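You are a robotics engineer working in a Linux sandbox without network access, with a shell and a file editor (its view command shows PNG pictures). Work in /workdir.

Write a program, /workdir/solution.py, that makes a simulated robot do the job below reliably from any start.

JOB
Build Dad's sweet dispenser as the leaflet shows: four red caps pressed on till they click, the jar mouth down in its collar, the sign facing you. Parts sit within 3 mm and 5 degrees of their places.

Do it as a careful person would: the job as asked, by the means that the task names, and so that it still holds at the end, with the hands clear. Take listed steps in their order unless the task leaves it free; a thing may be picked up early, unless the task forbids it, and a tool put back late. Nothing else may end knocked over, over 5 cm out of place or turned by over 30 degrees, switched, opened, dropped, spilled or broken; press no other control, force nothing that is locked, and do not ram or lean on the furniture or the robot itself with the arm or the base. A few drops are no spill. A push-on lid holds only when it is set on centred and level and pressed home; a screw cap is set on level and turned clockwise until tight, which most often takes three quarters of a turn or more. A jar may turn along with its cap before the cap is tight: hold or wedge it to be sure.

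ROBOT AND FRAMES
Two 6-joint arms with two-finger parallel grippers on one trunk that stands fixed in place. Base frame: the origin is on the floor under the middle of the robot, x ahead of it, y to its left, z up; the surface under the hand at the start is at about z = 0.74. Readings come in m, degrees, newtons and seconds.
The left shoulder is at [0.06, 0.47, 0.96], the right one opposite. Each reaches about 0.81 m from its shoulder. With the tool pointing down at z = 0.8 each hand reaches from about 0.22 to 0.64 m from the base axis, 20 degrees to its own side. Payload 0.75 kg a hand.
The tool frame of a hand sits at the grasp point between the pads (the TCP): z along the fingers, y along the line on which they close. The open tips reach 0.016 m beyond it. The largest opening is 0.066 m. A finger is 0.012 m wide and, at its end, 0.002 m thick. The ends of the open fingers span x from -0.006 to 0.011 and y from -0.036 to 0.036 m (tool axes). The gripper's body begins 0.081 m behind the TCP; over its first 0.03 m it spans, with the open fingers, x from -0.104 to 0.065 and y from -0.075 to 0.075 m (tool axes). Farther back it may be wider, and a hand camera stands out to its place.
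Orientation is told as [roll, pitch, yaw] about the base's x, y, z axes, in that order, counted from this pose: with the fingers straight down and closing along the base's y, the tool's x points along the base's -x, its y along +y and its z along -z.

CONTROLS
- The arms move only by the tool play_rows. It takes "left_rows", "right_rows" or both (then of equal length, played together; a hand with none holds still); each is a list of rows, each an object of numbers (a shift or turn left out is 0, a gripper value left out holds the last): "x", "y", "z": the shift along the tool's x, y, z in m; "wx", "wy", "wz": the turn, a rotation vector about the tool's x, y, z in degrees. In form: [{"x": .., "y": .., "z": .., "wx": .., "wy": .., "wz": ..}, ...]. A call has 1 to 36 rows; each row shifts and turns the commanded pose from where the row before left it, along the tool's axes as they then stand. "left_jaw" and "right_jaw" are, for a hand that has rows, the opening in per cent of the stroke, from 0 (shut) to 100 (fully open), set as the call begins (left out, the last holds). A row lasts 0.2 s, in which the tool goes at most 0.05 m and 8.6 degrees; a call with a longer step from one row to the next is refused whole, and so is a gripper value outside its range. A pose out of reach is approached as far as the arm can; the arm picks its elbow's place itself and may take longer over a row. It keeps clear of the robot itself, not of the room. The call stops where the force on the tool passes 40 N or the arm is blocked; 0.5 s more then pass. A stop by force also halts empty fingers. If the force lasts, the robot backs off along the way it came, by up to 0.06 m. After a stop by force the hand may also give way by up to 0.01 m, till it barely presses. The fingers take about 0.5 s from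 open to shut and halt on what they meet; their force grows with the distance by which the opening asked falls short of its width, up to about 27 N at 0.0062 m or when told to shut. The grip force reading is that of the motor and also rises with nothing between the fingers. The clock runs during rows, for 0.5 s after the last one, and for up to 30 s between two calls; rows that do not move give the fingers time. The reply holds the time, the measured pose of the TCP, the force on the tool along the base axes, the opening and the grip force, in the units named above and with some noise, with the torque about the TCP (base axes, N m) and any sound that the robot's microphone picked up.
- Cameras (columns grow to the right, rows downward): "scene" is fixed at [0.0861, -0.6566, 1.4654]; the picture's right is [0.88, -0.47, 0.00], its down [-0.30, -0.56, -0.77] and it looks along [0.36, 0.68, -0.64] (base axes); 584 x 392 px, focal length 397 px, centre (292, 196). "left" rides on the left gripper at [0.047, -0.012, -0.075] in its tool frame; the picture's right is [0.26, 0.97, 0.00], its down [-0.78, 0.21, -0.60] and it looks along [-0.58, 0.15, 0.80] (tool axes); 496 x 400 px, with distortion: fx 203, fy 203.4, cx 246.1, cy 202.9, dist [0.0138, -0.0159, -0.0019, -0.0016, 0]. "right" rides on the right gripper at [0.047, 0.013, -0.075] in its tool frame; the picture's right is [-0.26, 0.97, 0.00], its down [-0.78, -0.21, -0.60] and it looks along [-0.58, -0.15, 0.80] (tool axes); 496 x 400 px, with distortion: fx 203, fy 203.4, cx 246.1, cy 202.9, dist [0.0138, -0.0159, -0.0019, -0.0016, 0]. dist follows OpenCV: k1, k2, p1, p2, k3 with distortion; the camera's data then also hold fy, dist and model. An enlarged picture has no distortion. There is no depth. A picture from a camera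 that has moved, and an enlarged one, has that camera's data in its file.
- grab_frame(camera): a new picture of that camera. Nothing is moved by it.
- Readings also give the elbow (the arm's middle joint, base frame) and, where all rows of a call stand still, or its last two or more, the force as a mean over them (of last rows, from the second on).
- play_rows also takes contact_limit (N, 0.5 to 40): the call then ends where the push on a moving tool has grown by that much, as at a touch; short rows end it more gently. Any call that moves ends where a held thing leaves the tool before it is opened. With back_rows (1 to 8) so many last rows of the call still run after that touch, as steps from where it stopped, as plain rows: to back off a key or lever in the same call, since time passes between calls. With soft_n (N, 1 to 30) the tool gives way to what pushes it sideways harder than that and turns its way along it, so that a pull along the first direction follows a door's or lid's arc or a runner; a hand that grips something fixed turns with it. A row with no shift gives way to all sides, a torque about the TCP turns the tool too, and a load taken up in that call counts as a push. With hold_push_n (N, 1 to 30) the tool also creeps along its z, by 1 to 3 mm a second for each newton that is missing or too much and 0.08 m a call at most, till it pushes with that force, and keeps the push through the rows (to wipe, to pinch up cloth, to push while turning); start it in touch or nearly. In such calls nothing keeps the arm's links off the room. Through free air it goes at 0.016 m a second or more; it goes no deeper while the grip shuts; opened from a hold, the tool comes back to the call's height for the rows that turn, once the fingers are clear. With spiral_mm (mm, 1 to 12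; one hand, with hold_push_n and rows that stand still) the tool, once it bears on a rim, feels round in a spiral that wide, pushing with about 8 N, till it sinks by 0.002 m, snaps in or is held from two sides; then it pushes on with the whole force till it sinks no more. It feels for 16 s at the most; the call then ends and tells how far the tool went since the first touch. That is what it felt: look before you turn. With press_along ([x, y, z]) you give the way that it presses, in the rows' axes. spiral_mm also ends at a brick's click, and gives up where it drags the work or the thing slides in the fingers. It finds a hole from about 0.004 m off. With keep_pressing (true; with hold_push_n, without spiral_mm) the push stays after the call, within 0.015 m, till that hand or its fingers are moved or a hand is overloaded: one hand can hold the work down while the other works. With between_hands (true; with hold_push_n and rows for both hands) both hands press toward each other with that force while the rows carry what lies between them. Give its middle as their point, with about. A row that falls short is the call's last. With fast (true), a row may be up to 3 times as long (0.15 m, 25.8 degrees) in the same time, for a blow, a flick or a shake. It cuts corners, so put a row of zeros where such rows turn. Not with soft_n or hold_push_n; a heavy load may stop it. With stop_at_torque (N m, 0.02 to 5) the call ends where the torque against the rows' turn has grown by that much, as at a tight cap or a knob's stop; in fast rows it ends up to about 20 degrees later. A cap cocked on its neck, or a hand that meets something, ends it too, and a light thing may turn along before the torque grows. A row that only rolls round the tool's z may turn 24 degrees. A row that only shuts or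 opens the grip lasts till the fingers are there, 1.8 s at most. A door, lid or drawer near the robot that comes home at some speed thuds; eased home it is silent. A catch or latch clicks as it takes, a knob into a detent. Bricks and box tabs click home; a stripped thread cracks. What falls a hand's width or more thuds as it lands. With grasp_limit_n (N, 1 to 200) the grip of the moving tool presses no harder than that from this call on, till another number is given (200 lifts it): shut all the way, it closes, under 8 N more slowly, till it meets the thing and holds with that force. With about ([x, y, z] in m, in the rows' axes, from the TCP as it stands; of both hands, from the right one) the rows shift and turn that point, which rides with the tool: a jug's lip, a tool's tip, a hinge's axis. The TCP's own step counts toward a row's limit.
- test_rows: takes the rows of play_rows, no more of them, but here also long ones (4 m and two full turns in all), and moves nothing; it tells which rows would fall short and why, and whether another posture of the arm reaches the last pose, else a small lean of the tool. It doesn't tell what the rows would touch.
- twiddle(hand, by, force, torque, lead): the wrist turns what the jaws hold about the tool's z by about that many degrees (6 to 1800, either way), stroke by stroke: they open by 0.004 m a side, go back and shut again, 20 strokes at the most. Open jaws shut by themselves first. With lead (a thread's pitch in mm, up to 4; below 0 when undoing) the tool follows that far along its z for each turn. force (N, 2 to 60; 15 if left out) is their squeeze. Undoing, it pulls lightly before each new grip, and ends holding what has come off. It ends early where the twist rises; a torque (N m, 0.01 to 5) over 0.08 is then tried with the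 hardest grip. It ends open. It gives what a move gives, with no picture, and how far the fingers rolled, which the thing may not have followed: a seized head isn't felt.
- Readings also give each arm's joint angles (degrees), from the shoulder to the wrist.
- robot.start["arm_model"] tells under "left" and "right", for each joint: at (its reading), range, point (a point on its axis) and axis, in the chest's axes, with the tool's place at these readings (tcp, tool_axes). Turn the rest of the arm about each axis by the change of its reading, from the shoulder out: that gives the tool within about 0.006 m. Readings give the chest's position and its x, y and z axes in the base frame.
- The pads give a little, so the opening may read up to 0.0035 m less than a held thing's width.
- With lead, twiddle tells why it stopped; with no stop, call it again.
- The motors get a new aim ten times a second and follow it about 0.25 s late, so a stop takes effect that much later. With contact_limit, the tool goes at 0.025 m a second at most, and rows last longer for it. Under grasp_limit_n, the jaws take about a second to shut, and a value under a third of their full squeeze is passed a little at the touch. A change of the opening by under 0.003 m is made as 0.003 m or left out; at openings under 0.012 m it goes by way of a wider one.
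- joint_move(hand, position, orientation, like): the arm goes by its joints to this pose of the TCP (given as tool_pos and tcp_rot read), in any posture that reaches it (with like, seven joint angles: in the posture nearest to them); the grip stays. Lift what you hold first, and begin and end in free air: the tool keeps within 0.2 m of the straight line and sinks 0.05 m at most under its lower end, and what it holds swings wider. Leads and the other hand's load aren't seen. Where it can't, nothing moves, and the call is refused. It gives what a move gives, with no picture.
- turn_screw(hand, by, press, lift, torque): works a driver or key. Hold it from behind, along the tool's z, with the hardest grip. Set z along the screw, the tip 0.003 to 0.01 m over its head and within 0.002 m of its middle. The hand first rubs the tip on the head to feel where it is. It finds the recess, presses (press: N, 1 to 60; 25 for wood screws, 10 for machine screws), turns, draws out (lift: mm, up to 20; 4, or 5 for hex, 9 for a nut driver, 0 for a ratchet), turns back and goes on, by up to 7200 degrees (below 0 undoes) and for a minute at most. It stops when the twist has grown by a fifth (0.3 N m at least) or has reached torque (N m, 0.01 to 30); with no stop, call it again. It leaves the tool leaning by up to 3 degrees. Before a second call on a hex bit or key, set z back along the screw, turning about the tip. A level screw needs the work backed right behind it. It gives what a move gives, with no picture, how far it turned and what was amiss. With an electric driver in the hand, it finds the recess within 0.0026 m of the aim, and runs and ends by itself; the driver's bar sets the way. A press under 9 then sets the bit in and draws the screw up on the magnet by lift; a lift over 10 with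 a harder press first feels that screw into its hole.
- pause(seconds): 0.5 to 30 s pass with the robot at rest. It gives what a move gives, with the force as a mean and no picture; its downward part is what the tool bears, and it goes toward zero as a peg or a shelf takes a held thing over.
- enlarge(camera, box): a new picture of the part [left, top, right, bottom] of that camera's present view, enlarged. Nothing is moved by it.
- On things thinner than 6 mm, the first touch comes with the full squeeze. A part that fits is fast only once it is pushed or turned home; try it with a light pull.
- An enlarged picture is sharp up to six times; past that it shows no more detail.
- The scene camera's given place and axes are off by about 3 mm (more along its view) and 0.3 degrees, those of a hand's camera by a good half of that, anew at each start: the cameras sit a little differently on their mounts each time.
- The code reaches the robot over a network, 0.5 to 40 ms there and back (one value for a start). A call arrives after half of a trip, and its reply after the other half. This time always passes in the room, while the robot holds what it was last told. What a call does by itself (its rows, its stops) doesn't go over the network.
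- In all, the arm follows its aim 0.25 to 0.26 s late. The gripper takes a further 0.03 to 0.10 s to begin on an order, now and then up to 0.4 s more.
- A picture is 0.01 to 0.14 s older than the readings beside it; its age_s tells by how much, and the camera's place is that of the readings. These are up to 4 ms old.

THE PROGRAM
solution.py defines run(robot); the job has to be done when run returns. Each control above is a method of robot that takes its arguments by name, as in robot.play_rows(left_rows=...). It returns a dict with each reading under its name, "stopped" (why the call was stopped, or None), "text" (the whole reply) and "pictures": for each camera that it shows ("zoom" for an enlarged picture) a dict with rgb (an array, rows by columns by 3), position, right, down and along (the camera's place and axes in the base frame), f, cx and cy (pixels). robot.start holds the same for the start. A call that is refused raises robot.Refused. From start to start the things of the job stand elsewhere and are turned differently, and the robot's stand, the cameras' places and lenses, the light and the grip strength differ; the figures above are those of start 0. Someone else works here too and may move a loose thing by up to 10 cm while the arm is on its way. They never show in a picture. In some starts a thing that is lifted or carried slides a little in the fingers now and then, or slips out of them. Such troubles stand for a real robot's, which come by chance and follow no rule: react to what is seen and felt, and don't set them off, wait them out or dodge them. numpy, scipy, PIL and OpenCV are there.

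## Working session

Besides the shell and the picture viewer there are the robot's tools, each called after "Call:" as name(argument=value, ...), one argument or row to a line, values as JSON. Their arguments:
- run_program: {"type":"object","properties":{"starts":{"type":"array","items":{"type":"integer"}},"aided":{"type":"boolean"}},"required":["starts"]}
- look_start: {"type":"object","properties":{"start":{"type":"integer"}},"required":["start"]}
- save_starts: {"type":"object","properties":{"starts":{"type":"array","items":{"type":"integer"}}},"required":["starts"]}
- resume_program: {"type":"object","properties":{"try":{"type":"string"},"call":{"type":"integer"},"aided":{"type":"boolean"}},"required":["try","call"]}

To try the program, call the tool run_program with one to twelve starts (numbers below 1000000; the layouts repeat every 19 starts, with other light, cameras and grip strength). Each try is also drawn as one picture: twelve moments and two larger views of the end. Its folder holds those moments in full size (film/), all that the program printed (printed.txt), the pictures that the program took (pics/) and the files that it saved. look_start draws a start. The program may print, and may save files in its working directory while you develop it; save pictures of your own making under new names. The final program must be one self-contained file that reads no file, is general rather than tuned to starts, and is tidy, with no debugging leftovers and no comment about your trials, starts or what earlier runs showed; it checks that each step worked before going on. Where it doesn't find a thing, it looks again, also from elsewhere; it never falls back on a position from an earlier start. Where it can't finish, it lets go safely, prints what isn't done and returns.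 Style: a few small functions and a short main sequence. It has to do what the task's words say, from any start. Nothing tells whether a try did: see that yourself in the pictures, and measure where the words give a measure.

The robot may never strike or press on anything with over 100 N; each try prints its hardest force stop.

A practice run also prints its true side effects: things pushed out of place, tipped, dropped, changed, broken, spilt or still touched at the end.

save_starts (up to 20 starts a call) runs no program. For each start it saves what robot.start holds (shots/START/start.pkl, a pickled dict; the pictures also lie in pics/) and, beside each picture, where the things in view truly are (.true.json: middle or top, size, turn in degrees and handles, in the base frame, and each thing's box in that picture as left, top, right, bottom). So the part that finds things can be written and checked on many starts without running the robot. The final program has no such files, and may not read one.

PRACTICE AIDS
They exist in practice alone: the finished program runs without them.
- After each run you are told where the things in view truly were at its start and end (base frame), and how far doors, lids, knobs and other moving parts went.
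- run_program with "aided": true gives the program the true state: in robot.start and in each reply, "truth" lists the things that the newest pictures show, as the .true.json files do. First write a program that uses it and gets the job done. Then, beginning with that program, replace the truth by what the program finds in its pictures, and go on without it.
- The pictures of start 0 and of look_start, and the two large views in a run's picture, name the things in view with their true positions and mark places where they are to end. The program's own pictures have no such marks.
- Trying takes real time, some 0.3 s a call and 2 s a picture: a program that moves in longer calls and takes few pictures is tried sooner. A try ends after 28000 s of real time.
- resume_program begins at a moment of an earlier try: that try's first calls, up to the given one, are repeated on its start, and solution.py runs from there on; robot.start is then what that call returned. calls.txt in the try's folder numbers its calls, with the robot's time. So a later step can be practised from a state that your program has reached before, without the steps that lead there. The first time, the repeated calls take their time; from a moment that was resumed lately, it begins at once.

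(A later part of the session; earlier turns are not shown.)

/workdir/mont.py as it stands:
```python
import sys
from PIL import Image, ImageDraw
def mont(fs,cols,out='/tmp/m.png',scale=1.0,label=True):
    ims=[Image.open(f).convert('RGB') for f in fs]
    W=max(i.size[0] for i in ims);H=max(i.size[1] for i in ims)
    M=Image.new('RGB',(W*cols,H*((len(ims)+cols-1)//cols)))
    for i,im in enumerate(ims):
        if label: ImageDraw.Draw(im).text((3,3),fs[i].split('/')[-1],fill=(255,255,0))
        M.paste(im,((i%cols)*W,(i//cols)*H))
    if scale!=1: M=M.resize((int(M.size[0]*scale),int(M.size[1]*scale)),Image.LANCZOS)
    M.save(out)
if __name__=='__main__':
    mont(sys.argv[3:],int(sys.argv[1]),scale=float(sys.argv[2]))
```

```bash
cd /workdir && cat src/p5*.py
```

```text
# ------------------------------------------------------------------------------------ getting about

ROOMY = 18.0


class Bench:
    """The robot's arms and everything that stands before them."""

    def __init__(self, robot):
        self.arms = [Arm(robot, "left"), Arm(robot, "right")]
        self.arms[0].other, self.arms[1].other = self.arms[::-1]
        self.base, self.parts = Thing("base", BASE), leaflet_parts()
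        self.trays = [Thing("woodwork tray", WOODWORK_TRAY), Thing("fittings tray", FITTINGS_TRAY)]

    def tray_of(self, part):
        return self.trays[part.kind not in WOODWORK]

    def free_arms(self):
        return [arm for arm in self.arms if arm.load is None]

    def known(self):
        return [t for t in [self.base] + self.trays + self.parts if t.local is not None]

    def riding(self, root):
        """The base or a tray, and the parts that sit in it."""
        return [t for t in self.known() if root in t.chain()]

    def loose(self):
        """The parts that are not yet in the dispenser."""
        return [part for part in self.parts if part.parent is not self.base]

    def standing(self, but=()):
        """Shapes and poses of the things that no hand holds."""
        return [(t.shape, t.pose) for t in self.known() if t not in but and all(t is not a.load for a in self.arms)]

    def floor(self, points):
        """The height of the surface under each point."""
        heights = np.full(len(points), TABLE)
        for thing, half, top in [(t, (146, 141), TRAY_FLOOR) for t in self.trays] + [(self.base, (100, 85), BASE_THICK)]:
            if thing.local is not None:
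                heights[(np.abs(apply(inv(thing.pose), points)[:, :2]) < half).all(1)] = TABLE + top
        return heights

    def upright(self, part):
        """The pose in which a part would stand right under where it is."""
        height = self.floor(part.pose[None, :3, 3])[0] - part.shape.corners[:, 2].min()
        return flat(*part.pose[:2, 3], height, yaw_of(part.pose))

    def seats(self, part):
        """A part's place in the dispenser, in each turn that will do."""
        kind = part.kind
        return [Seat(part.seat @ pose(turn=Z * twin), self.base, kind.depth, HOSTS.get(kind, BASE)) for twin in kind.twins]

    def slots(self, part):
        """The places in a tray's rack that fit a part."""
        tray, yaws = self.tray_of(part), (0, 180) if part.kind is BOARD else (0,)
        return [Seat(flat(*slot, yaw), tray, RACK_DEPTH, tray.kind) for slot in RACK_SLOTS.get(part.kind, []) for yaw in yaws]

    def settle(self, thing):
        """Count a part as being in a slot or in its seat if it stands there; a cap is only home once it has clicked."""
        seats = self.seats(thing) if thing in self.parts and thing.kind is not CAP else []
        for seat, reach in [(slot, 7) for slot in self.slots(thing)] + [(seat, 3) for seat in seats]:
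            off = six(inv(seat.pose) @ thing.pose)
            if norm(off[:3]) < reach and norm(off[3:]) < 8:
                thing.put(seat.pose, seat.parent)

    def level_base(self):
        """Forget the slight tilt and height by which close looks make up for the errors of one posture."""
        self.base.put(flat(*self.base.pose[:2, 3], TABLE + BASE_THICK, yaw_of(self.base.pose)))


def clearance(moving, standing, enough=30.0):
    """The least distance between two lists of (shape, pose), and of the first from the table."""
    least = min([enough] + [apply(A, a.corners)[:, 2].min() - TABLE for a, A in moving])
    for (a, A), (b, B) in itertools.product(moving, standing):
        if least > 0 and norm(apply(A, a.middle) - apply(B, b.middle)) - a.radius - b.radius < least:
            T = inv(A) @ B
            for one, points in ((a, apply(T, b.points)), (b, apply(inv(T), a.points))):
                points = points[norm(points - one.middle) < one.radius + least]
                least = min(least, one.distance(points).min()) if len(points) else least
    return least


def swept(arm, joints):
    """The arm's body at these joint angles, and its load both as it is held and as it would hang after sliding down."""
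    load = [(arm.load.shape, raised(arm.tool_at(joints) @ arm.carried, -sag)) for sag in {0.0, arm.sag} if arm.load]
    return arm.body(joints, arm.gap) + load


def path_is_clear(arm, path, standing, margin):
    for a, b in zip(path, path[1:]):
        count = int(np.abs(b - a) @ [10, 10, 8, 4, 4, 2] / 30) + 1
        if any(clearance(swept(arm, a + (b - a) * k / count), standing, margin) < margin for k in range(1, count + 1)):
            return False
    return True


def obstacles(bench, arm):
    return bench.standing() + swept(arm.other, arm.other.joints)


def way_out(bench, arm, T):
    """The pose, on a straight line from a tight place, at which the arm and its load have room."""
    standing = obstacles(bench, arm)
    sides = [pose(turn=Z * yaw)[:3, :3] @ unit(Z + 0.5 * X) for yaw in range(0, 360, 45)]
    best = (clearance(swept(arm, arm.solve(T)), standing, ROOMY), T)
    ways, least = [Z, -T[:3, 2]] + sides, 0.8 * best[0] - 0.3
    if best[0] < 0.5:
        ways, least = ways[:1 if arm.load else 2], -np.inf
    ways = [(0.0, way) for way in ways]
    for distance in range(8, 150, 8):
        if best[0] >= ROOMY:
            break
        poses = [(total, way, pose(distance * way) @ T) for total, way in ways]
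        tried = [(clearance(swept(arm, arm.solve(P)), standing, ROOMY), total, way, P) for total, way, P in poses if arm.room(P) > 1]
        tried = sorted((t for t in tried if t[0] > least), key=lambda t: -t[0] - t[1])[:3]
        ways = [(total + room, way) for room, total, way, _ in tried]
        best = max([best] + [(room, P) for room, _, _, P in tried], key=lambda b: b[0])
    return best[1]


def travel(bench, arm, T):
    """Go to a roomy tool pose by the lowest way that keeps clear of everything, if need be drawn back at both ends."""
    ends, standing = [way_out(bench, arm, arm.pose), T], obstacles(bench, arm)
    start, end = [arm.solve(E) for E in ends]
    margin = max(min(clearance(swept(arm, q), standing, ROOMY) for q in (start, end)) - 2, 2)
    for needed, back, height in itertools.product((margin, margin / 2), (0, 60, 120), (0, 30, 60, 100, 150, 200, 260)):
        outer = [backed(E, back) for E in ends]
        level = min(E[2, 3] for E in outer) + height
        vias = outer[:bool(back)] + [raised(E, level - E[2, 3]) for E in outer if level > E[2, 3]] + outer[1:1 + bool(back)]
        path = [start] + [np.clip(arm.solve(via), JOINT_LOW, JOINT_HIGH) for via in vias] + [end]
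        if path_is_clear(arm, path, standing, needed):
            return arm.follow(path, 25 if arm.load else 40)
    if not arm.load or not arm.sag:
        raise Stuck("no clear way for the %s arm" % arm.name)
    arm.sag = 0.0
    travel(bench, arm, T)


def go_to(bench, arm, T):
    """Go to a tool pose, the last stretch in a straight line if it is a tight place."""
    outside = way_out(bench, arm, T)
    travel(bench, arm, outside)
    if outside is not T:
        arm.slide(T)


def park(bench, arm):
    T = flat(270, 430 * arm.side, 1120) @ DOWN
    if norm(arm.pose[:3, 3] - T[:3, 3]) > 30:
        travel(bench, arm, T)


def lookout(arm, point, distance, lean, sideways, roll):
    """The tool pose whose camera sees a point past the fingers, leaning towards the shoulder and sideways."""
    away = point - arm.shoulder[:3, 3]
    T = flat(*point, np.degrees(np.arctan2(away[1], away[0]))) @ pose(turn=(sideways, -lean, 0)) @ DOWN
    return T @ pose((0, 0, -distance), Z * roll) @ pose(turn=Y * 16) @ pose(-arm.eye[:3, 3])


def go_and_see(bench, arm, point, distance, lean=15, sideways=0, roll=0):
    """Go to the lookout with the least added lean that the arm reaches; False if there is none."""
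    for more in range(0, 45, 5):
        T = lookout(arm, np.asarray(point, float), distance, lean + more, sideways, roll)
        if arm.room(T) > 6 and clearance(arm.body(arm.solve(T), arm.gap), bench.standing()) > 25:
            travel(bench, arm, T)
            return True
    return False


# ------------------------------------------------------------------------------------ calibration

CALIBRATION_VIEWS = [(20, 0, 0), (10, 20, 70), (40, -10, 80), (15, -25, 10), (35, -20, -70), (5, 5, -85), (35, 25, -10)]


def solve_errors(bench, sightings):
    """Find both arms' errors and the base's place from camera poses seen from the base; gives the misfits."""
    def misfit(values):
        base, rows = flat(*values[:2], TABLE + BASE_THICK, values[2]), []
        for arm, told_joints, seen in sightings:
            errors = values[3:].reshape(2, -1)[bench.arms.index(arm)]
            rows.append(six(inv(arm.camera_for(told_joints, errors)) @ base @ seen) / np.repeat([0.6, 0.13], 3))
        return np.r_[np.ravel(rows), values[3:] / np.tile(Arm.ERROR_SPREAD, 2)]

    guess = np.r_[bench.base.pose[:2, 3], yaw_of(bench.base.pose), bench.arms[0].errors, bench.arms[1].errors]
    values = least_squares(misfit, guess, loss="soft_l1", f_scale=2.0, max_nfev=25).x
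    bench.base.put(flat(*values[:2], TABLE + BASE_THICK, values[2]))
    for arm, errors in zip(bench.arms, values[3:].reshape(2, -1)):
        arm.set_errors(errors)
    return np.abs(misfit(values)[:6 * len(sightings)]).reshape(-1, 6).max(1)


def spot_base(bench, arm):
    """Find the base from high up, before the arm's errors are known."""
    base, top = bench.base, TABLE + BASE_THICK
    for x, y, roll in ((490, -20, 0), (490, -20, 60), (490, -120, -50), (490, 80, 20)):
        if go_and_see(bench, arm, (x, y, top), 400, 20, 0, roll):
            view = arm.picture(box(240, 240, 0) + (x, y, top), 1.0)
            turns = [flat(x, y, top, yaw) for yaw in range(0, 360, 6)]
            if best_fit(view, base, rank_poses(view, base, turns, grid(210, 6), 4, 8), (20, 20, 15, 4, 4, 5)) > 0.7:
                return solve_errors(bench, [(arm, view.told_joints, inv(base.pose) @ view.pose)])
            base.local = None
    raise Stuck("the base is not to be seen")


def sight_base(bench, arm, reach):
    """A list with the camera's pose as seen from the base, or an empty one."""
    base, expected = bench.base, bench.base.pose
    view = arm.picture(base.corners, 1.1 + reach / 100)
    turns = [expected @ pose(turn=Z * yaw) for yaw in span(reach / 6, 2.5)]
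    score = best_fit(view, base, rank_poses(view, base, turns, grid(reach, 2.5), 3, 3), (20, 20, 20, 5, 5, 5))
    score = min(score, fit([view], [base], {base: (20, 20, 20, 5, 5, 5)}))
    seen = inv(base.pose) @ view.pose
    base.put(expected)
    return [(arm, view.told_joints, seen)] if score > 0.75 else []


def calibrate(bench):
    """Look at the base from several sides with each hand, and work out the errors of the arms' readings."""
    bench.base.local = None
    for arm in bench.arms:
        park(bench, arm)
        arm.set_errors(np.zeros(18))
    spot_base(bench, bench.arms[0])
    sightings = []
    for arm in bench.arms:
        count = 0
        for k, (lean, sideways, roll) in enumerate(CALIBRATION_VIEWS * 2):
            if count < 7 and go_and_see(bench, arm, bench.base.middle, 270 + 4 * k, lean, sideways, roll):
                sightings += sight_base(bench, arm, 50 if count < 2 else 20)
                misfits = solve_errors(bench, sightings) if sightings else []
                if count > 3 and max(misfits) > 4:
                    del sightings[np.argmax(misfits)]
                count = sum(s[0] is arm for s in sightings)
        if count < 5:
            raise Stuck("the %s arm could not be calibrated" % arm.name)
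        park(bench, arm)
    note("calibrated", solve_errors(bench, sightings))
    if np.sort(solve_errors(bench, sightings))[-2] > 4:
        raise Stuck("the pictures of the base do not agree")


# ------------------------------------------------------------------------------------ finding things

NEARLY = (1.5, 1.5, 1, 0.3, 0.3, 1)
AT_REST = (2, 2, 1.5, 0.3, 0.3, 0.5)
WIDE = (18, 13, 10, 7, 5, 3, 2, 1.5, 1.2)
SURE, LIKELY = 0.62, 0.66


def spread_for(view, point, step):
    """How many pixels half a step at this point makes."""
    return max(2.0, 0.6 * step * view.f / apply(inv(view.pose), point)[2])


def resting(thing):
    """How freely a thing may have moved on what it rests on: sideways and about the vertical."""
    up = thing.pose[2, :3] ** 2
    return np.r_[6 - 5.6 * up, 0.4 + 5.6 * up]


def is_taken(bench, thing):
    """Whether a part stands where another one is known to be."""
    return thing in bench.parts and any(t is not thing and t in bench.parts and norm(t.middle - thing.middle) < 11 for t in bench.known())


def shows_most(bench, view, thing):
    return Edges(view, thing, [t for t in bench.known() if thing not in t.chain()]).shown > 0.55


def likeness(bench, views, thing):
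    """How well the views bear out a thing where it stands; one view alone does not do."""
    T, scores = thing.pose, []
    for view in views:
        if shows_most(bench, view, thing):
            score = fit([view], [thing], {thing: NEARLY}, bench.known(), (2.5, 2, 1.5, 1.2))
            scores.append(score * min(1.0, 0.5 + view.tinted(thing)))
            thing.put(T)
    return sum(scores) / max(len(scores), 1.6)


def resting_poses(bench, view, thing, centre, reach, roll=0):
    """The likeliest poses of a thing anywhere within reach of a point, upright or rolled onto its side."""
    step = np.clip(thing.shape.radius / 8, 2.5, 5)
    shifts = grid(reach, step)
    if thing in bench.parts:
        shifts[:, 2] = bench.floor(shifts + centre) - TABLE
        shifts = shifts[shifts[:, 0] + centre[0] < bench.tray_of(thing).pose[0, 3] + 165]
        for other in (t for t in bench.parts if t.local is not None and t is not thing):
            shifts = shifts[norm(shifts[:, :2] + centre[:2] - other.middle[:2]) > 14]
    yaws = np.arange(0, 360 if roll else 360 / len(thing.kind.twins), 15 if thing.kind.twins is ANY_TURN else 6)
    yaws = span(24, 3) - 90 if thing in bench.trays else yaws
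    rolled = pose(turn=X * roll) @ pose(-Z * thing.shape.middle)
    turns = [flat(*centre[:2], TABLE - apply(rolled, thing.shape.corners)[:, 2].min(), yaw) @ rolled for yaw in yaws]
    return rank_poses(view, thing, turns, shifts, spread_for(view, centre, step), 3)


def guesses(bench, views, thing, centre, reach):
    """Lists of (view, pose) to try, each with the likeness it needs: in the rack, where last seen, anywhere, toppled."""
    if thing in bench.parts and bench.tray_of(thing).local is None:
        return
    if thing.kind in RACK_SLOTS:
        faint = thing.kind.clear and not thing.grips_tried
        slots = [slot.pose for slot in bench.slots(thing)]
        facing_alike = [T for T in slots if thing.local is not None and T[:3, 0] @ thing.pose[:3, 0] > 0]
        yield itertools.product(views, facing_alike or slots), LIKELY - 0.14 * faint
    if thing.local is not None:
        yield itertools.product(views, [thing.pose]), LIKELY
    if thing.kind not in SHEETS:
        yield [(view, T) for view in views for T in resting_poses(bench, view, thing, centre, reach)], LIKELY
    if thing.kind in (JAR, BOARD) and thing.grips_tried:
        yield [(view, T) for view in views for side in BOTH for T in resting_poses(bench, view, thing, centre, reach, 90 * side)], LIKELY


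def tipped_poses(bench, views, part, T):
    """(likeness, pose) of a part that is tipped or propped up near a pose, as by a rim; they count for a little less."""
    found, spreads = [], (6, 6, 6, 0.1 if part.kind is DRUM else 10, 10, 10)
    for axis, side in itertools.product((X, Y, Z)[part.kind is DRUM:], BOTH):
        if abs(T[2, :3] @ axis) < 0.5:
            part.put(raised(T, 6) @ pose(part.shape.middle, 12 * side * axis) @ pose(-part.shape.middle))
            for blurs in (WIDE, WIDE[3:]):
                fit(views, [part], {part: spreads}, bench.known(), blurs)
            heights = part.corners[:, 2]
            if np.abs(heights - apply(T, part.shape.corners)[:, 2]).max() > 4 and (heights - bench.floor(part.corners)).min() > -4:
                found.append((likeness(bench, views, part) - 0.07, part.pose))
    return found


def find(bench, views, thing, centre, reach):
    """Find a thing in the views of a place; False, with its pose as it was, unless they bear one out."""
    before = thing.local, thing.parent
    for tries, needed in guesses(bench, views, thing, centre, reach):
        fitted, scored = [], [(0.0, None)]
        for view, T in tries:
            thing.put(T)
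            if not is_taken(bench, thing) and shows_most(bench, view, thing):
                fitted.append((fit([view], [thing], {thing: resting(thing)}, bench.known()), thing.pose))
        for _, T in sorted(fitted, key=lambda f: -f[0])[:4]:
            thing.put(T)
            scored.append((likeness(bench, views, thing), T))
        if thing in bench.parts and thing.grips_tried and thing.kind is not PANE and max(s[0] for s in scored) < 0.9:
            scored += [found for _, T in scored[1:] for found in tipped_poses(bench, views, thing, T)]
        score, T = max(scored, key=lambda s: s[0])
        note("  find", thing.name, "%.2f" % score, T is not None and six(T), np.array([s[0] for s in scored]) * 10)
        if score > needed:
            thing.put(T)
            bench.settle(thing)
            return True
        thing.local, thing.parent = before
    return False


def views_of(bench, arm, centre, reach):
    """Pictures of a place on the table from three sides."""
    views = []
    for sideways, roll in ((15, 35), (-15, -35), (0, 85), (0, 0), (0, -85)):
        if len(views) < 3 and go_and_see(bench, arm, centre, 150 + 1.3 * reach, 12, sideways * arm.side, roll * arm.side):
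            views.append(arm.picture(rod(reach, 0, 40, centre), 1.0))
    return views


def find_at(bench, centre, reach, things):
    """Look for things round a point; gives those that are not there."""
    arm = min(bench.arms, key=lambda arm: (arm.load is not None, -arm.side * centre[1]))
    park(bench, arm.other)
    views = views_of(bench, arm, np.r_[centre[:2], TABLE], reach)
    return [thing for thing in things if not find(bench, views, thing, np.r_[centre[:2], TABLE], reach)]


def search(bench, thing):
    """Look for a thing where it was last seen, and then all over the bench."""
    middle = np.mean([tray.pose[:3, 3] for tray in bench.trays], axis=0)
    near = (bench.tray_of(thing) if thing.local is None else thing).middle
    places = [middle + (x, y, 0) for y in (0, 200, -200, 400, -400) for x in (-80, 80)]
    for place in [near] + sorted(places, key=lambda place: norm(place - near)):
        if not find_at(bench, place, 225 if thing is bench.base else 140, [thing]):
            return
    raise Stuck("the %s is not to be found" % thing.name, thing)


def survey(bench):
    """Find the trays, the loose parts on them and the base."""
    middle = np.r_[np.mean([t.pose[:2, 3] for t in bench.known() if t not in bench.parts], axis=0), TABLE]
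    on_base = [t for t in bench.known() if bench.floor(t.middle[None])[0] == TABLE + BASE_THICK]
    taken = bench.riding(bench.base) + on_base + [arm.load for arm in bench.arms]
    for tray, kinds, side in zip(bench.trays, (WOODWORK, FITTINGS), (1, -1)):
        parts = [part for kind in kinds for part in bench.parts if part.kind is kind and part not in taken]
        for shift in ((-15, 0, 0), (-60, -50 * side, 0), (-15, 60 * side, 0)):
            find_at(bench, (middle + (-50, 290 * side, 0) if tray.local is None else tray.middle) + shift, 225, [tray] + parts)
            parts = [part for part in parts if part.local is None]
            if tray.local is not None and not parts:
                break
        if tray.local is None:
            raise Stuck("the %s is not to be found" % tray.name)
    find_at(bench, np.mean([tray.middle for tray in bench.trays], axis=0), 225, [bench.base])


def correct_facing(bench, views, thing):
    """Take a board to be turned about if the views show its grooves on the other side."""
    if thing.kind is BOARD:
        facings, scores = (thing.local, thing.local @ pose(turn=Z * 180)), []
        for facing in facings:
            thing.local = facing
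            scores.append(fit(views, [thing], {thing: NEARLY}, bench.known()))
        thing.local = facings[scores[1] > scores[0] + 0.025]


def look_again(bench, arm, thing, reach=14):
    """Refine a standing thing's pose from where the arm is; False if it is not there."""
    T, view = thing.pose, arm.picture(np.vstack([thing.corners + d for d in box(reach, reach, 0)]))
    if thing.kind.clear and thing.parent in bench.trays:
        return align(bench, view, thing.parent, thing.parent, AT_REST)
    turns = [T] if thing.kind.twins is ANY_TURN else [pose(T[:3, 3], Z * yaw) @ pose(-T[:3, 3]) @ T for yaw in span(reach, 3.5)]
    poses = [T] + rank_poses(view, thing, turns, grid(reach, 1.5), spread_for(view, thing.middle, 1.5), 2)
    score = best_fit(view, thing, poses, resting(thing), bench.known())
    note("  look", thing.name, score * 10, six(inv(T) @ thing.pose))
    correct_facing(bench, [view], thing)
    if score < SURE:
        thing.put(T, thing.parent)
    return score >= SURE


def align(bench, view, root, node, spreads):
    """Move a node until a view shows the base or a tray, with what sits in it, in place; False if it is not seen."""
    results = [(SURE, node.local)]
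    for blurs in (WIDE[3:], WIDE):
        if max(score for score, _ in results) < 0.85:
            node.local = results[0][1]
            things = [t for t in bench.riding(root) if not t.kind.clear]
            results.append((fit([view], things, {node: spreads}, bench.known(), blurs), node.local))
    score, node.local = max(results, key=lambda result: result[0])
    note("  align", np.array([r[0] for r in results[1:]]) * 10, six(inv(results[0][1]) @ node.local))
    return score > SURE
```

Call:
save_starts(
  starts=[216],
)

```text
shots/216: start.pkl, pics/000_scene.true.json, pics/000_right.true.json, pics/000_left.true.json
```

```bash
cd /workdir && grep -n "jaw" runs/075_start216/calls.txt | tail -12 | cut -c1-200; sed -n 1,5p runs/075_start216/calls.txt | cut -c1-200; awk '$1+0>=835 && $1+0<=880' runs/075_start216/calls.txt | cut -c1-170
```

```text
1 4.0 s play_rows
2 7.1 s play_rows
3 11.2 s play_rows
4 11.2 s enlarge
5 16.2 s play_rows
835 1515.2 s play_rows
836 1516.3 s play_rows
837 1517.7 s play_rows
838 1518.8 s play_rows
839 1523.1 s play_rows
840 1523.1 s enlarge
841 1526.9 s play_rows
842 1526.9 s enlarge
843 1531.9 s play_rows
844 1531.9 s enlarge
845 1535.4 s play_rows
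846 1535.4 s enlarge
847 1539.2 s play_rows
848 1539.2 s enlarge
849 1544.2 s play_rows
850 1544.2 s enlarge
851 1548.3 s play_rows
852 1548.3 s enlarge
853 1554.2 s play_rows
854 1554.2 s enlarge
855 1559.8 s play_rows
856 1559.8 s enlarge
857 1563.3 s play_rows
858 1563.3 s enlarge
859 1567.0 s play_rows
860 1567.0 s enlarge
861 1572.0 s play_rows
862 1572.0 s enlarge
863 1575.5 s play_rows
864 1575.6 s enlarge
865 1579.3 s play_rows
866 1579.3 s enlarge
867 1584.3 s play_rows
868 1584.3 s enlarge
869 1589.8 s play_rows
870 1594.2 s play_rows
871 1594.2 s enlarge
872 1597.9 s play_rows
873 1597.9 s enlarge
874 1602.9 s play_rows
875 1602.9 s enlarge
876 1606.5 s play_rows
877 1606.5 s enlarge
878 1610.2 s play_rows
879 1610.2 s enlarge
880 1615.4 s play_rows
```

```bash
cd /workdir && cat src/p4_see.py; sed -n 60,135p src/p2_kit.py
```

```text
# ------------------------------------------------------------------------------------ pictures

HEADINGS, TRUST = 12, 20


class View(Node):
    """A picture without distortion from a hand's camera; its pose is the camera's."""

    def __init__(self, data, arm):
        super().__init__(arm.pose @ arm.eye)
        self.rgb, self.f, self.centre = data["rgb"], data["f"], np.array([data["cx"], data["cy"]]) - 0.5
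        self.size, self.told_joints = np.array(self.rgb.shape[1::-1]), arm.told_joints
        self.fingers = [(shape, inv(self.pose) @ T) for shape, T in fingers(arm.pose, arm.gap)]
        self.other_arm = [(shape, inv(self.pose) @ T) for shape, T in arm.other.body(arm.other.joints, arm.other.gap)]
        self.logs = np.log(cv2.GaussianBlur(self.rgb.astype(np.float32), (0, 0), 1.5) + 6)
        self.tone = cv2.GaussianBlur(np.sqrt(self.rgb.astype(np.float32)) * 16, (0, 0), 0.8)

    def project(self, points):
        """Pixels of points that are given in the camera's frame."""
        return self.f * points[..., :2] / np.maximum(points[..., 2:], 1.0) + self.centre

    def inside(self, pixels, margin=3):
        return ((pixels > margin) & (pixels < self.size - 1 - margin)).all(-1)

    def normals(self, points, along):
        """Unit normals of edges in the picture, and their pixels for each mm of length."""
        tangent = self.project(points + 0.1 * along) - self.project(points - 0.1 * along)
        size = norm(tangent) + 1e-9
        return tangent[:, ::-1] * [1, -1] / size[:, None], size / 0.2

    def shows(self, points, blockers):
        """Which points of the camera's frame are hidden neither by a finger nor by one of these things."""
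        seen = self.inside(self.project(points)) & (points[:, 2] > 10)
        covers = [(shape, T, 1.0) for shape, T in self.fingers] + [(shape, T, 2.5) for shape, T in self.other_arm]
        covers += [(t.shape, inv(self.pose) @ t.pose, -0.3 if t.seat is not None else -2.5) for t in blockers]
        for shape, T, grow in covers:
            middle = apply(T, shape.middle)
            near = seen & (norm(np.cross(points, middle)) < (shape.radius + 2) * norm(points))
            if near.any():
                seen[near] = ~shape.hides(inv(T)[:3, 3], apply(inv(T), points[near]), grow)
        return seen

    def edges_near(self, pixels, normals, reach):
        """Offsets and strengths of the colour steps across each pixel."""
        s = np.arange(-reach - 2, reach + 2.1, 1.0)
        profile = 0
        for t in (-2, -1, 0, 1, 2):
            at = ((pixels + t * normals[:, ::-1] * [1, -1])[:, None] + s[:, None] * normals[:, None]).astype(np.float32)
            profile = profile + cv2.remap(self.tone, at[..., 0], at[..., 1], cv2.INTER_LINEAR, None, cv2.BORDER_REPLICATE)
        step = norm(profile[:, 2:] - profile[:, :-2]) / 10
        left, mid, right = step[:, :-2], step[:, 1:-1], step[:, 2:]
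        offsets = s[2:-2] + np.clip(0.5 * (right - left) / np.maximum(2 * mid - left - right, 1e-6), -1, 1)
        return offsets, np.where((mid > left) & (mid >= right) & (mid > 1.5), mid, 0)

    def edge_maps(self, spread):
        """For each heading, how strong an edge of that heading lies within spread pixels."""
        gx, gy = cv2.Sobel(self.tone, -1, 1, 0) / 8, cv2.Sobel(self.tone, -1, 0, 1) / 8
        xx, yy, xy = [cv2.GaussianBlur(g.sum(2), (0, 0), 1.0) for g in (gx * gx, gy * gy, gx * gy)]
        power, heading = np.sqrt(np.hypot(xx - yy, 2 * xy)), np.arctan2(2 * xy, xx - yy) / 2
        power = np.maximum(power - 1, 0)
        disc = cv2.getStructuringElement(cv2.MORPH_ELLIPSE, (2 * int(spread) + 1,) * 2)
        maps = [cv2.dilate(power / (power + 3) * np.cos(heading - k * np.pi / HEADINGS) ** 16, disc) for k in range(HEADINGS)]
        return np.array([cv2.GaussianBlur(m, (0, 0), 0.3 + spread / 2) for m in maps])

    def tinted(self, thing):
        """How well the picture has a thing's colour where it stands."""
        pixels = self.project(apply(inv(self.pose) @ thing.pose, thing.kind.patches))
        u, v = pixels[self.inside(pixels)].round().astype(int).T
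        return thing.kind.colour(self.logs[v, u]).sum() / max(len(u), 1)

    def finger_mask(self):
        mask = np.zeros(self.rgb.shape[:2], np.uint8)
        for shape, T in self.fingers:
            points = apply(T, np.vstack([shape.points, shape.corners]))
            pixels = np.clip(self.project(points[points[:, 2] > 5]), -2e4, 2e4)
            cv2.fillConvexPoly(mask, cv2.convexHull(pixels.astype(np.int32)), 1)
        return mask > 0


class Edges:
    """The points on a thing's edges that a view shows."""

    def __init__(self, view, thing, others):
        self.view, self.thing = view, thing
        C = inv(view.pose) @ thing.pose
        ids = thing.shape.outline(inv(C)[:3, 3])
        blockers = [t for t in others if t is not thing and t.local is not None and not t.kind.clear]
        self.ids = ids[view.shows(apply(C, thing.shape.points[ids]), blockers)]
        self.shown = len(self.ids) / max(len(ids), 1)

    def measure(self, blur):
        """Offsets to the nearest edges of the picture, their weights, and their gradients in the room."""
        view, shape = self.view, self.thing.shape
        C = inv(view.pose) @ self.thing.pose
        P = apply(C, shape.points[self.ids])
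        normals, scale = view.normals(P, shape.along[self.ids] @ C[:3, :3].T)
        self.pixels = view.project(P)
        offsets, strength = view.edges_near(self.pixels, normals, int(2.2 * blur + 2))
        merit = strength / (strength + 4) * np.exp(-offsets**2 / (2 * blur**2))
        best = (np.arange(len(P)), merit.argmax(1))
        self.share = np.minimum(shape.length[self.ids] * scale, 8) / 8
        self.support = np.clip(((strength * np.exp(-offsets**2 / 2.5)).max(1) - 1.3) / 2.2, 0, 1)
        gradient = np.c_[normals, -(normals * P[:, :2]).sum(1) / P[:, 2]] * view.f / P[:, 2:]
        return offsets[best], merit[best] * self.share, gradient @ view.pose[:3, :3].T


def agreement(edges):
    """The part of these model edges that the pictures bear out."""
    edges = [e for e in edges if len(e.ids) >= 5]
    for e in edges:
        e.measure(1.2)
    return float(sum((e.support * e.share).sum() for e in edges) / (sum(e.share.sum() for e in edges) + 1))


def fit(views, things, loose, others=(), blurs=(5, 4, 3, 2, 1.5, 1.2, 1.2)):
    """Move the loose nodes (node: six spreads) until the things' edges lie on those of the views.

    One thing in one view counts as TRUST measurements at most, as its errors go together. Gives the agreement.
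    """
    nodes, moved = list(loose), np.zeros(6 * len(loose))
    stiffness = np.concatenate([1 / np.square(loose[n]) for n in nodes])
    for stage, blur in enumerate(blurs):
        if stage % 3 == 0:
            edges = [Edges(v, t, list(others) or things) for v in views for t in things]
        H, g = np.diag(stiffness), -stiffness * moved
        for e in (e for e in edges if len(e.ids) >= 5):
            offsets, weights, gradient = e.measure(blur)
            points, J = apply(e.thing.pose, e.thing.shape.points[e.ids]), np.zeros((len(offsets), len(g)))
            for k, node in enumerate(nodes):
                sign, T = (node in e.thing.chain()) - (node is e.view), node.pose
                if sign:
                    lever = np.radians(np.cross(points - T[:3, 3], gradient))
                    J[:, 6 * k:6 * k + 6] = sign * np.c_[gradient @ T[:3, :3], lever @ T[:3, :3]]
            weights = weights / max(1.0, weights.sum() / TRUST) / max(1.0, blur / 1.5) ** 2
            H, g = H + J.T @ (J * weights[:, None]), g + J.T @ (weights * offsets)
        step = np.linalg.solve(H, g)
        moved += step
        for k, node in enumerate(nodes):
            node.local = node.local @ from_six(step[6 * k:6 * k + 6])
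    return agreement(edges)


def rank_poses(view, thing, turns, shifts, spread, count):
    """The poses, each one of the turns moved by one of the shifts, that suit the picture best."""
    maps, hidden, colour = view.edge_maps(spread), view.finger_mask(), thing.kind.colour(view.logs)
    shape, moves, found = thing.shape, (shifts @ view.pose[:3, :3]).astype(np.float32), []

    def mean_at(values, points, weights, moves):
        pixels = view.project(points.astype(np.float32)[None] + moves[:, None]) + 0.5
        u, v = [np.clip(pixels[..., k], 0, view.size[k] - 1).astype(int) for k in (0, 1)]
        seen = (view.inside(pixels) & ~hidden[v, u]) * weights
        return (values(v, u) * seen).sum(1) / np.maximum(seen.sum(1), 0.6 * weights.sum())

    for T in turns:
        C = inv(view.pose) @ T
        tinted = mean_at(lambda v, u: colour[v, u], apply(C, thing.kind.patches), np.ones(len(thing.kind.patches)), moves)
        kept = np.flatnonzero(tinted > 0.25)
        if len(kept):
            ids = shape.outline(inv(C)[:3, 3] - shifts[kept].mean(0) @ T[:3, :3], 160)
            P = apply(C, shape.points[ids])
            normals, scale = view.normals(P + moves[kept].mean(0), shape.along[ids] @ C[:3, :3].T)
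            heading = np.round(np.arctan2(normals[:, 1], normals[:, 0]) * HEADINGS / np.pi).astype(int) % HEADINGS
            score = mean_at(lambda v, u: maps[heading, v, u], P, shape.length[ids] * scale, moves[kept]) * (0.4 + 0.6 * tinted[kept])
            found += [(score[k], pose(shifts[kept[k]]) @ T) for k in np.argsort(-score)[:2]]
    return [T for _, T in sorted(found, key=lambda f: -f[0])[:count]]


def best_fit(view, thing, poses, spreads, others=()):
    """Fit a thing from each of these poses and leave it at the best; gives its agreement."""
    results = [(0.0, thing.local)]
    for T in poses:
        thing.put(T, thing.parent)
        results.append((fit([view], [thing], {thing: spreads}, others), thing.local))
    best, thing.local = max(results, key=lambda r: r[0])
    return best


def grid(reach, step):
    return np.array([(x, y, 0) for x in span(reach, step) for y in span(reach, step)], float)
    def handover(self):
        """The pose at which the hand lets go."""
        return raised(self.pose, self.glide)


def peg(radius, tip, low, high, x, y):
    return lathe([(radius, low), (radius, high - 2.3), (tip, high)], (x, y, 0), sides=16)


def grips_round(height, width):
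    return [((0, 0, height), pose(turn=Z * yaw)[:3, 0], width) for yaw in range(0, 180, 15)]


def sheet(half_width, height, tint, twins, depth, clear=False):
    return Kind(Shape([box(half_width, 2, (0, height))]), tint, box(half_width - 8, 0.1, (22, height - 8)),
                [((x, 0, height - 13), Y, 4) for x in (0, -11, 11)], twins, depth, clear)


def tray(fittings, slots):
    rim = [box(150, (s * 141, s * 145), (0, 14)) for s in BOTH] + [box((s * 146, s * 150), 145, (0, 14)) for s in BOTH]
    patches = [(x, y, TRAY_FLOOR) for x in span(130, 65) for y in span(125, 62)]
    return Kind(Shape([box(150, 145, (0, TRAY_FLOOR))] + rim + fittings, slots, step=4.1), BIRCH, patches)


ANY_TURN = tuple(range(0, 360, 15))
BASE = Kind(Shape([box(100, 85, (-28, 0))] + [peg(3.7, 2.9, 0, 9.5, 0, y) for y in (5, 45)],
                  [box((s * 34 - 9.5, s * 34 + 9.5), (-17.5, 67.5), (-12, 0)) for s in BOTH]
                  + [rod(23.8, -5, 0, (0, -51, 0)), box((40.5, 91.5), (-64.5, -59.5), (-10, 0))]),
            OAK, box(75, 65, (0, 0)), [((0, y, -4), X, 49) for y in (15, 0, 30)] + [((0, 5, 9.5), a, 7.4) for _, a, _ in grips_round(0, 0)])
CHUTE = Kind(Shape([np.array([(x, y, z) for x in (-24, 24) for y, z in ((-42, 0), (42, 0), (42, 37.8), (-42, 12))])]),
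             TEAL, box(15, 32, (8, 10)), [((0, y, z), X, 48) for y, z in ((8, 12), (24, 23), (-25, 11))], depth=9.5)
BOARD = Kind(Shape([box(8.9, 41.9, (0, 112))] + [peg(3, 1.9, 112, 132.5, 0, 20 * s) for s in BOTH],
                   [box((3.7, 8.9), (s * 31.65, s * 36.75), (52, 112)) for s in BOTH] + [box(8.9, 5.7, (81, 112))]),
             PINE, box(3, 25, (30, 95)), [((0, 0, 72), X, 17.8)], depth=12)
DRUM = Kind(Shape([rod(23, -23.8, 23.8, axis=0), rod(4.9, -46, 48, axis=0, sides=16),
                   lathe([(14, 48), (16, 50), (16, 59), (14, 61)], axis=0)]),
            RED, box((52, 57), 5, 5), [((x, 0, 0), Y, 46) for x in (4, -4, 12)], depth=49)
PANE = sheet(29.5, 59.5, None, (0, 180), 60, clear=True)
PANEL = sheet(29.5, 59.5, TEAL, (0, 180), 60)
SIGN = sheet(25, 46, GREY, (0,), 10)
PLATE = Kind(Shape([box(46, 42, (0, 11.9)), rod(28.5, 11.9, 26)],
                   [rod(24.4, 11.9, 26), rod(18, 0, 11.9)] + [rod(3.85, 0, 11.9, (34 * a, 20 * b, 0), sides=16) for a in BOTH for b in BOTH]),
             PINE, box(38, 34, (11, 11)), grips_round(20, 57), (0, 180), 20.5)
CAP = Kind(Shape([lathe([(8, 0), (8, 12), (7.8, 12.9), (7.2, 13.7), (5.7, 14.8), (2.7, 15.8), (0, 16)], sides=24)]),
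           RED, box(3, 3, (5, 11)), grips_round(10.5, 16), ANY_TURN, 8.6)
JAR = Kind(Shape([np.vstack([rounded(24.6, 11.3, 94.8), rounded(26.8, 13.5, 92.2), rounded(26.8, 13.5, 28.7), rod(22.6, 17, 17)]),
                  rod(22.6, 0, 17)]),
           GLASS, box(14, 14, (40, 80)), [((0, 0, 74), a, 54) for a in (X, Y)], (0, 90, 180, 270), 14, clear=True)
DISH = Kind(Shape([lathe([(20.8, 0), (27, 17)])], [lathe([(20, 1.4), (26.6, 17)])]),
            GREY, box(12, 12, (5, 12)), grips_round(16.5, 53), ANY_TURN, 5)
WOODWORK_TRAY = tray([box((-121, -10), (16.5, 123.5), (6, 17.5))] + [box((x - 4.8, x + 4.8), (-89, -63), (6, 38)) for x in (11, 80)],
                     [box((x - 9.5, x + 9.5), (27.5, 112.5), (10, 17.5)) for x in (-100, -30)]
                     + [box((x - 4.8, x + 4.8), (-81.7, -70.3), (28, 38)) for x in (11, 80)])
FITTINGS_TRAY = tray([box(135, (93, 117), (6, 22))],
                     [box((x - half, x + half), (102.4, 107.6), (10, 22)) for x, half in ((-92, 26), (0, 30.5), (92, 30.5))])
SHEETS = (PANEL, SIGN, PANE)
WOODWORK, FITTINGS = (BOARD, DRUM, CHUTE, DISH), SHEETS + (PLATE, CAP, JAR)
HOSTS = {DRUM: BOARD, PANE: BOARD, PANEL: BOARD, PLATE: BOARD, CAP: BOARD, JAR: PLATE}
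RACK_SLOTS = {BOARD: [(-100, 70, 10), (-30, 70, 10)], DRUM: [(45.5, -76, 33)],
              PANE: [(92, 105, 10), (0, 105, 10)], PANEL: [(0, 105, 10), (92, 105, 10)], SIGN: [(-92, 105, 10)]}


def leaflet_parts():
    """The parts in the order of the leaflet's steps."""
    caps = [Thing("cap %d" % (k + 1), CAP, flat(x, y, 111.9)) for k, (x, y) in enumerate(((-34, 45), (-34, 5), (34, 45), (34, 5)))]
    return [Thing("chute", CHUTE, flat(0, 25, 0)), Thing("right side board", BOARD, flat(34, 25, -12, 180)),
            Thing("left side board", BOARD, flat(-34, 25, -12)), Thing("drum", DRUM, flat(0, 25, 73.9)),
            Thing("acrylic pane", PANE, flat(0, -9.2, 40)), Thing("back panel", PANEL, flat(0, 59.2, 40)),
            Thing("top plate", PLATE, flat(0, 25, 100)), *caps, Thing("jar", JAR, flat(0, 25, 111.9)),
            Thing("dish", DISH, flat(0, -51, -5)), Thing("sign", SIGN, flat(66, -62, -10))]
```

```bash
cd /workdir && ls runs/075_start216/pics/*zoom.png | sed 's/.*\///' | sort -n | awk -F_ '$1>=795 && $1<=850' | tr '\n' ' '; F=$(ls runs/075_start216/pics/*zoom.png | sed 's/.*\///' | sort -n | awk -F_ '$1>=815 && $1<=846' | sed 's/^/runs\/075_start216\/pics\//'); python3 mont.py 4 0.7 $F
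```

```text
801_zoom.png 805_zoom.png 806_zoom.png 808_zoom.png 809_zoom.png 820_zoom.png 821_zoom.png 825_zoom.png 826_zoom.png 831_zoom.png 832_zoom.png 835_zoom.png 843_zoom.png 846_zoom.png 847_zoom.png 849_zoom.png 850_zoom.png 
```

View /tmp/m.png

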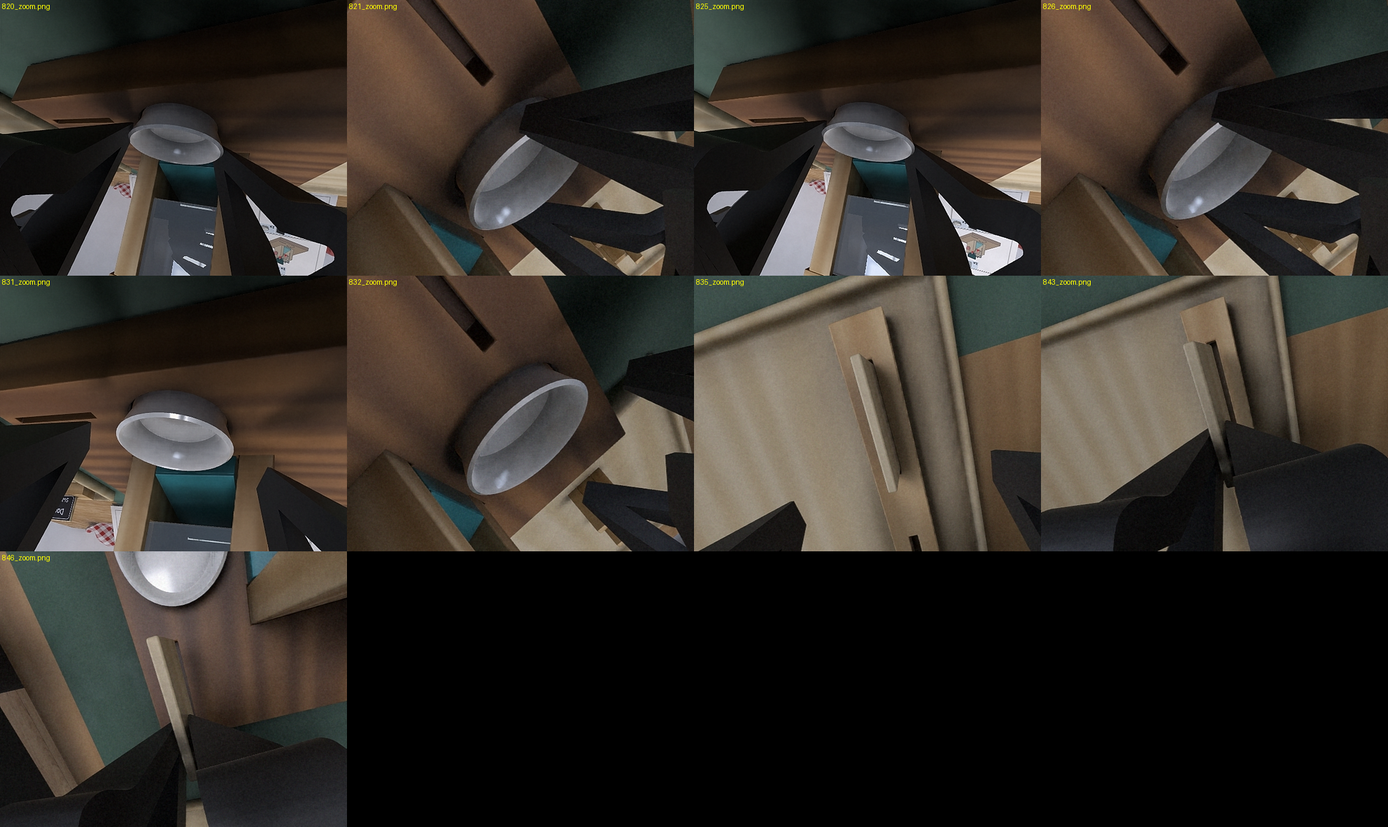

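```bash
cd /workdir && F=$(ls runs/075_start216/pics/*zoom.png | sed 's/.*\///' | sort -n | awk -F_ '$1>=856' | head -16| sed 's/^/runs\/075_start216\/pics\//'); python3 mont.py 4 0.8 $F
```

```text
(no output)
```

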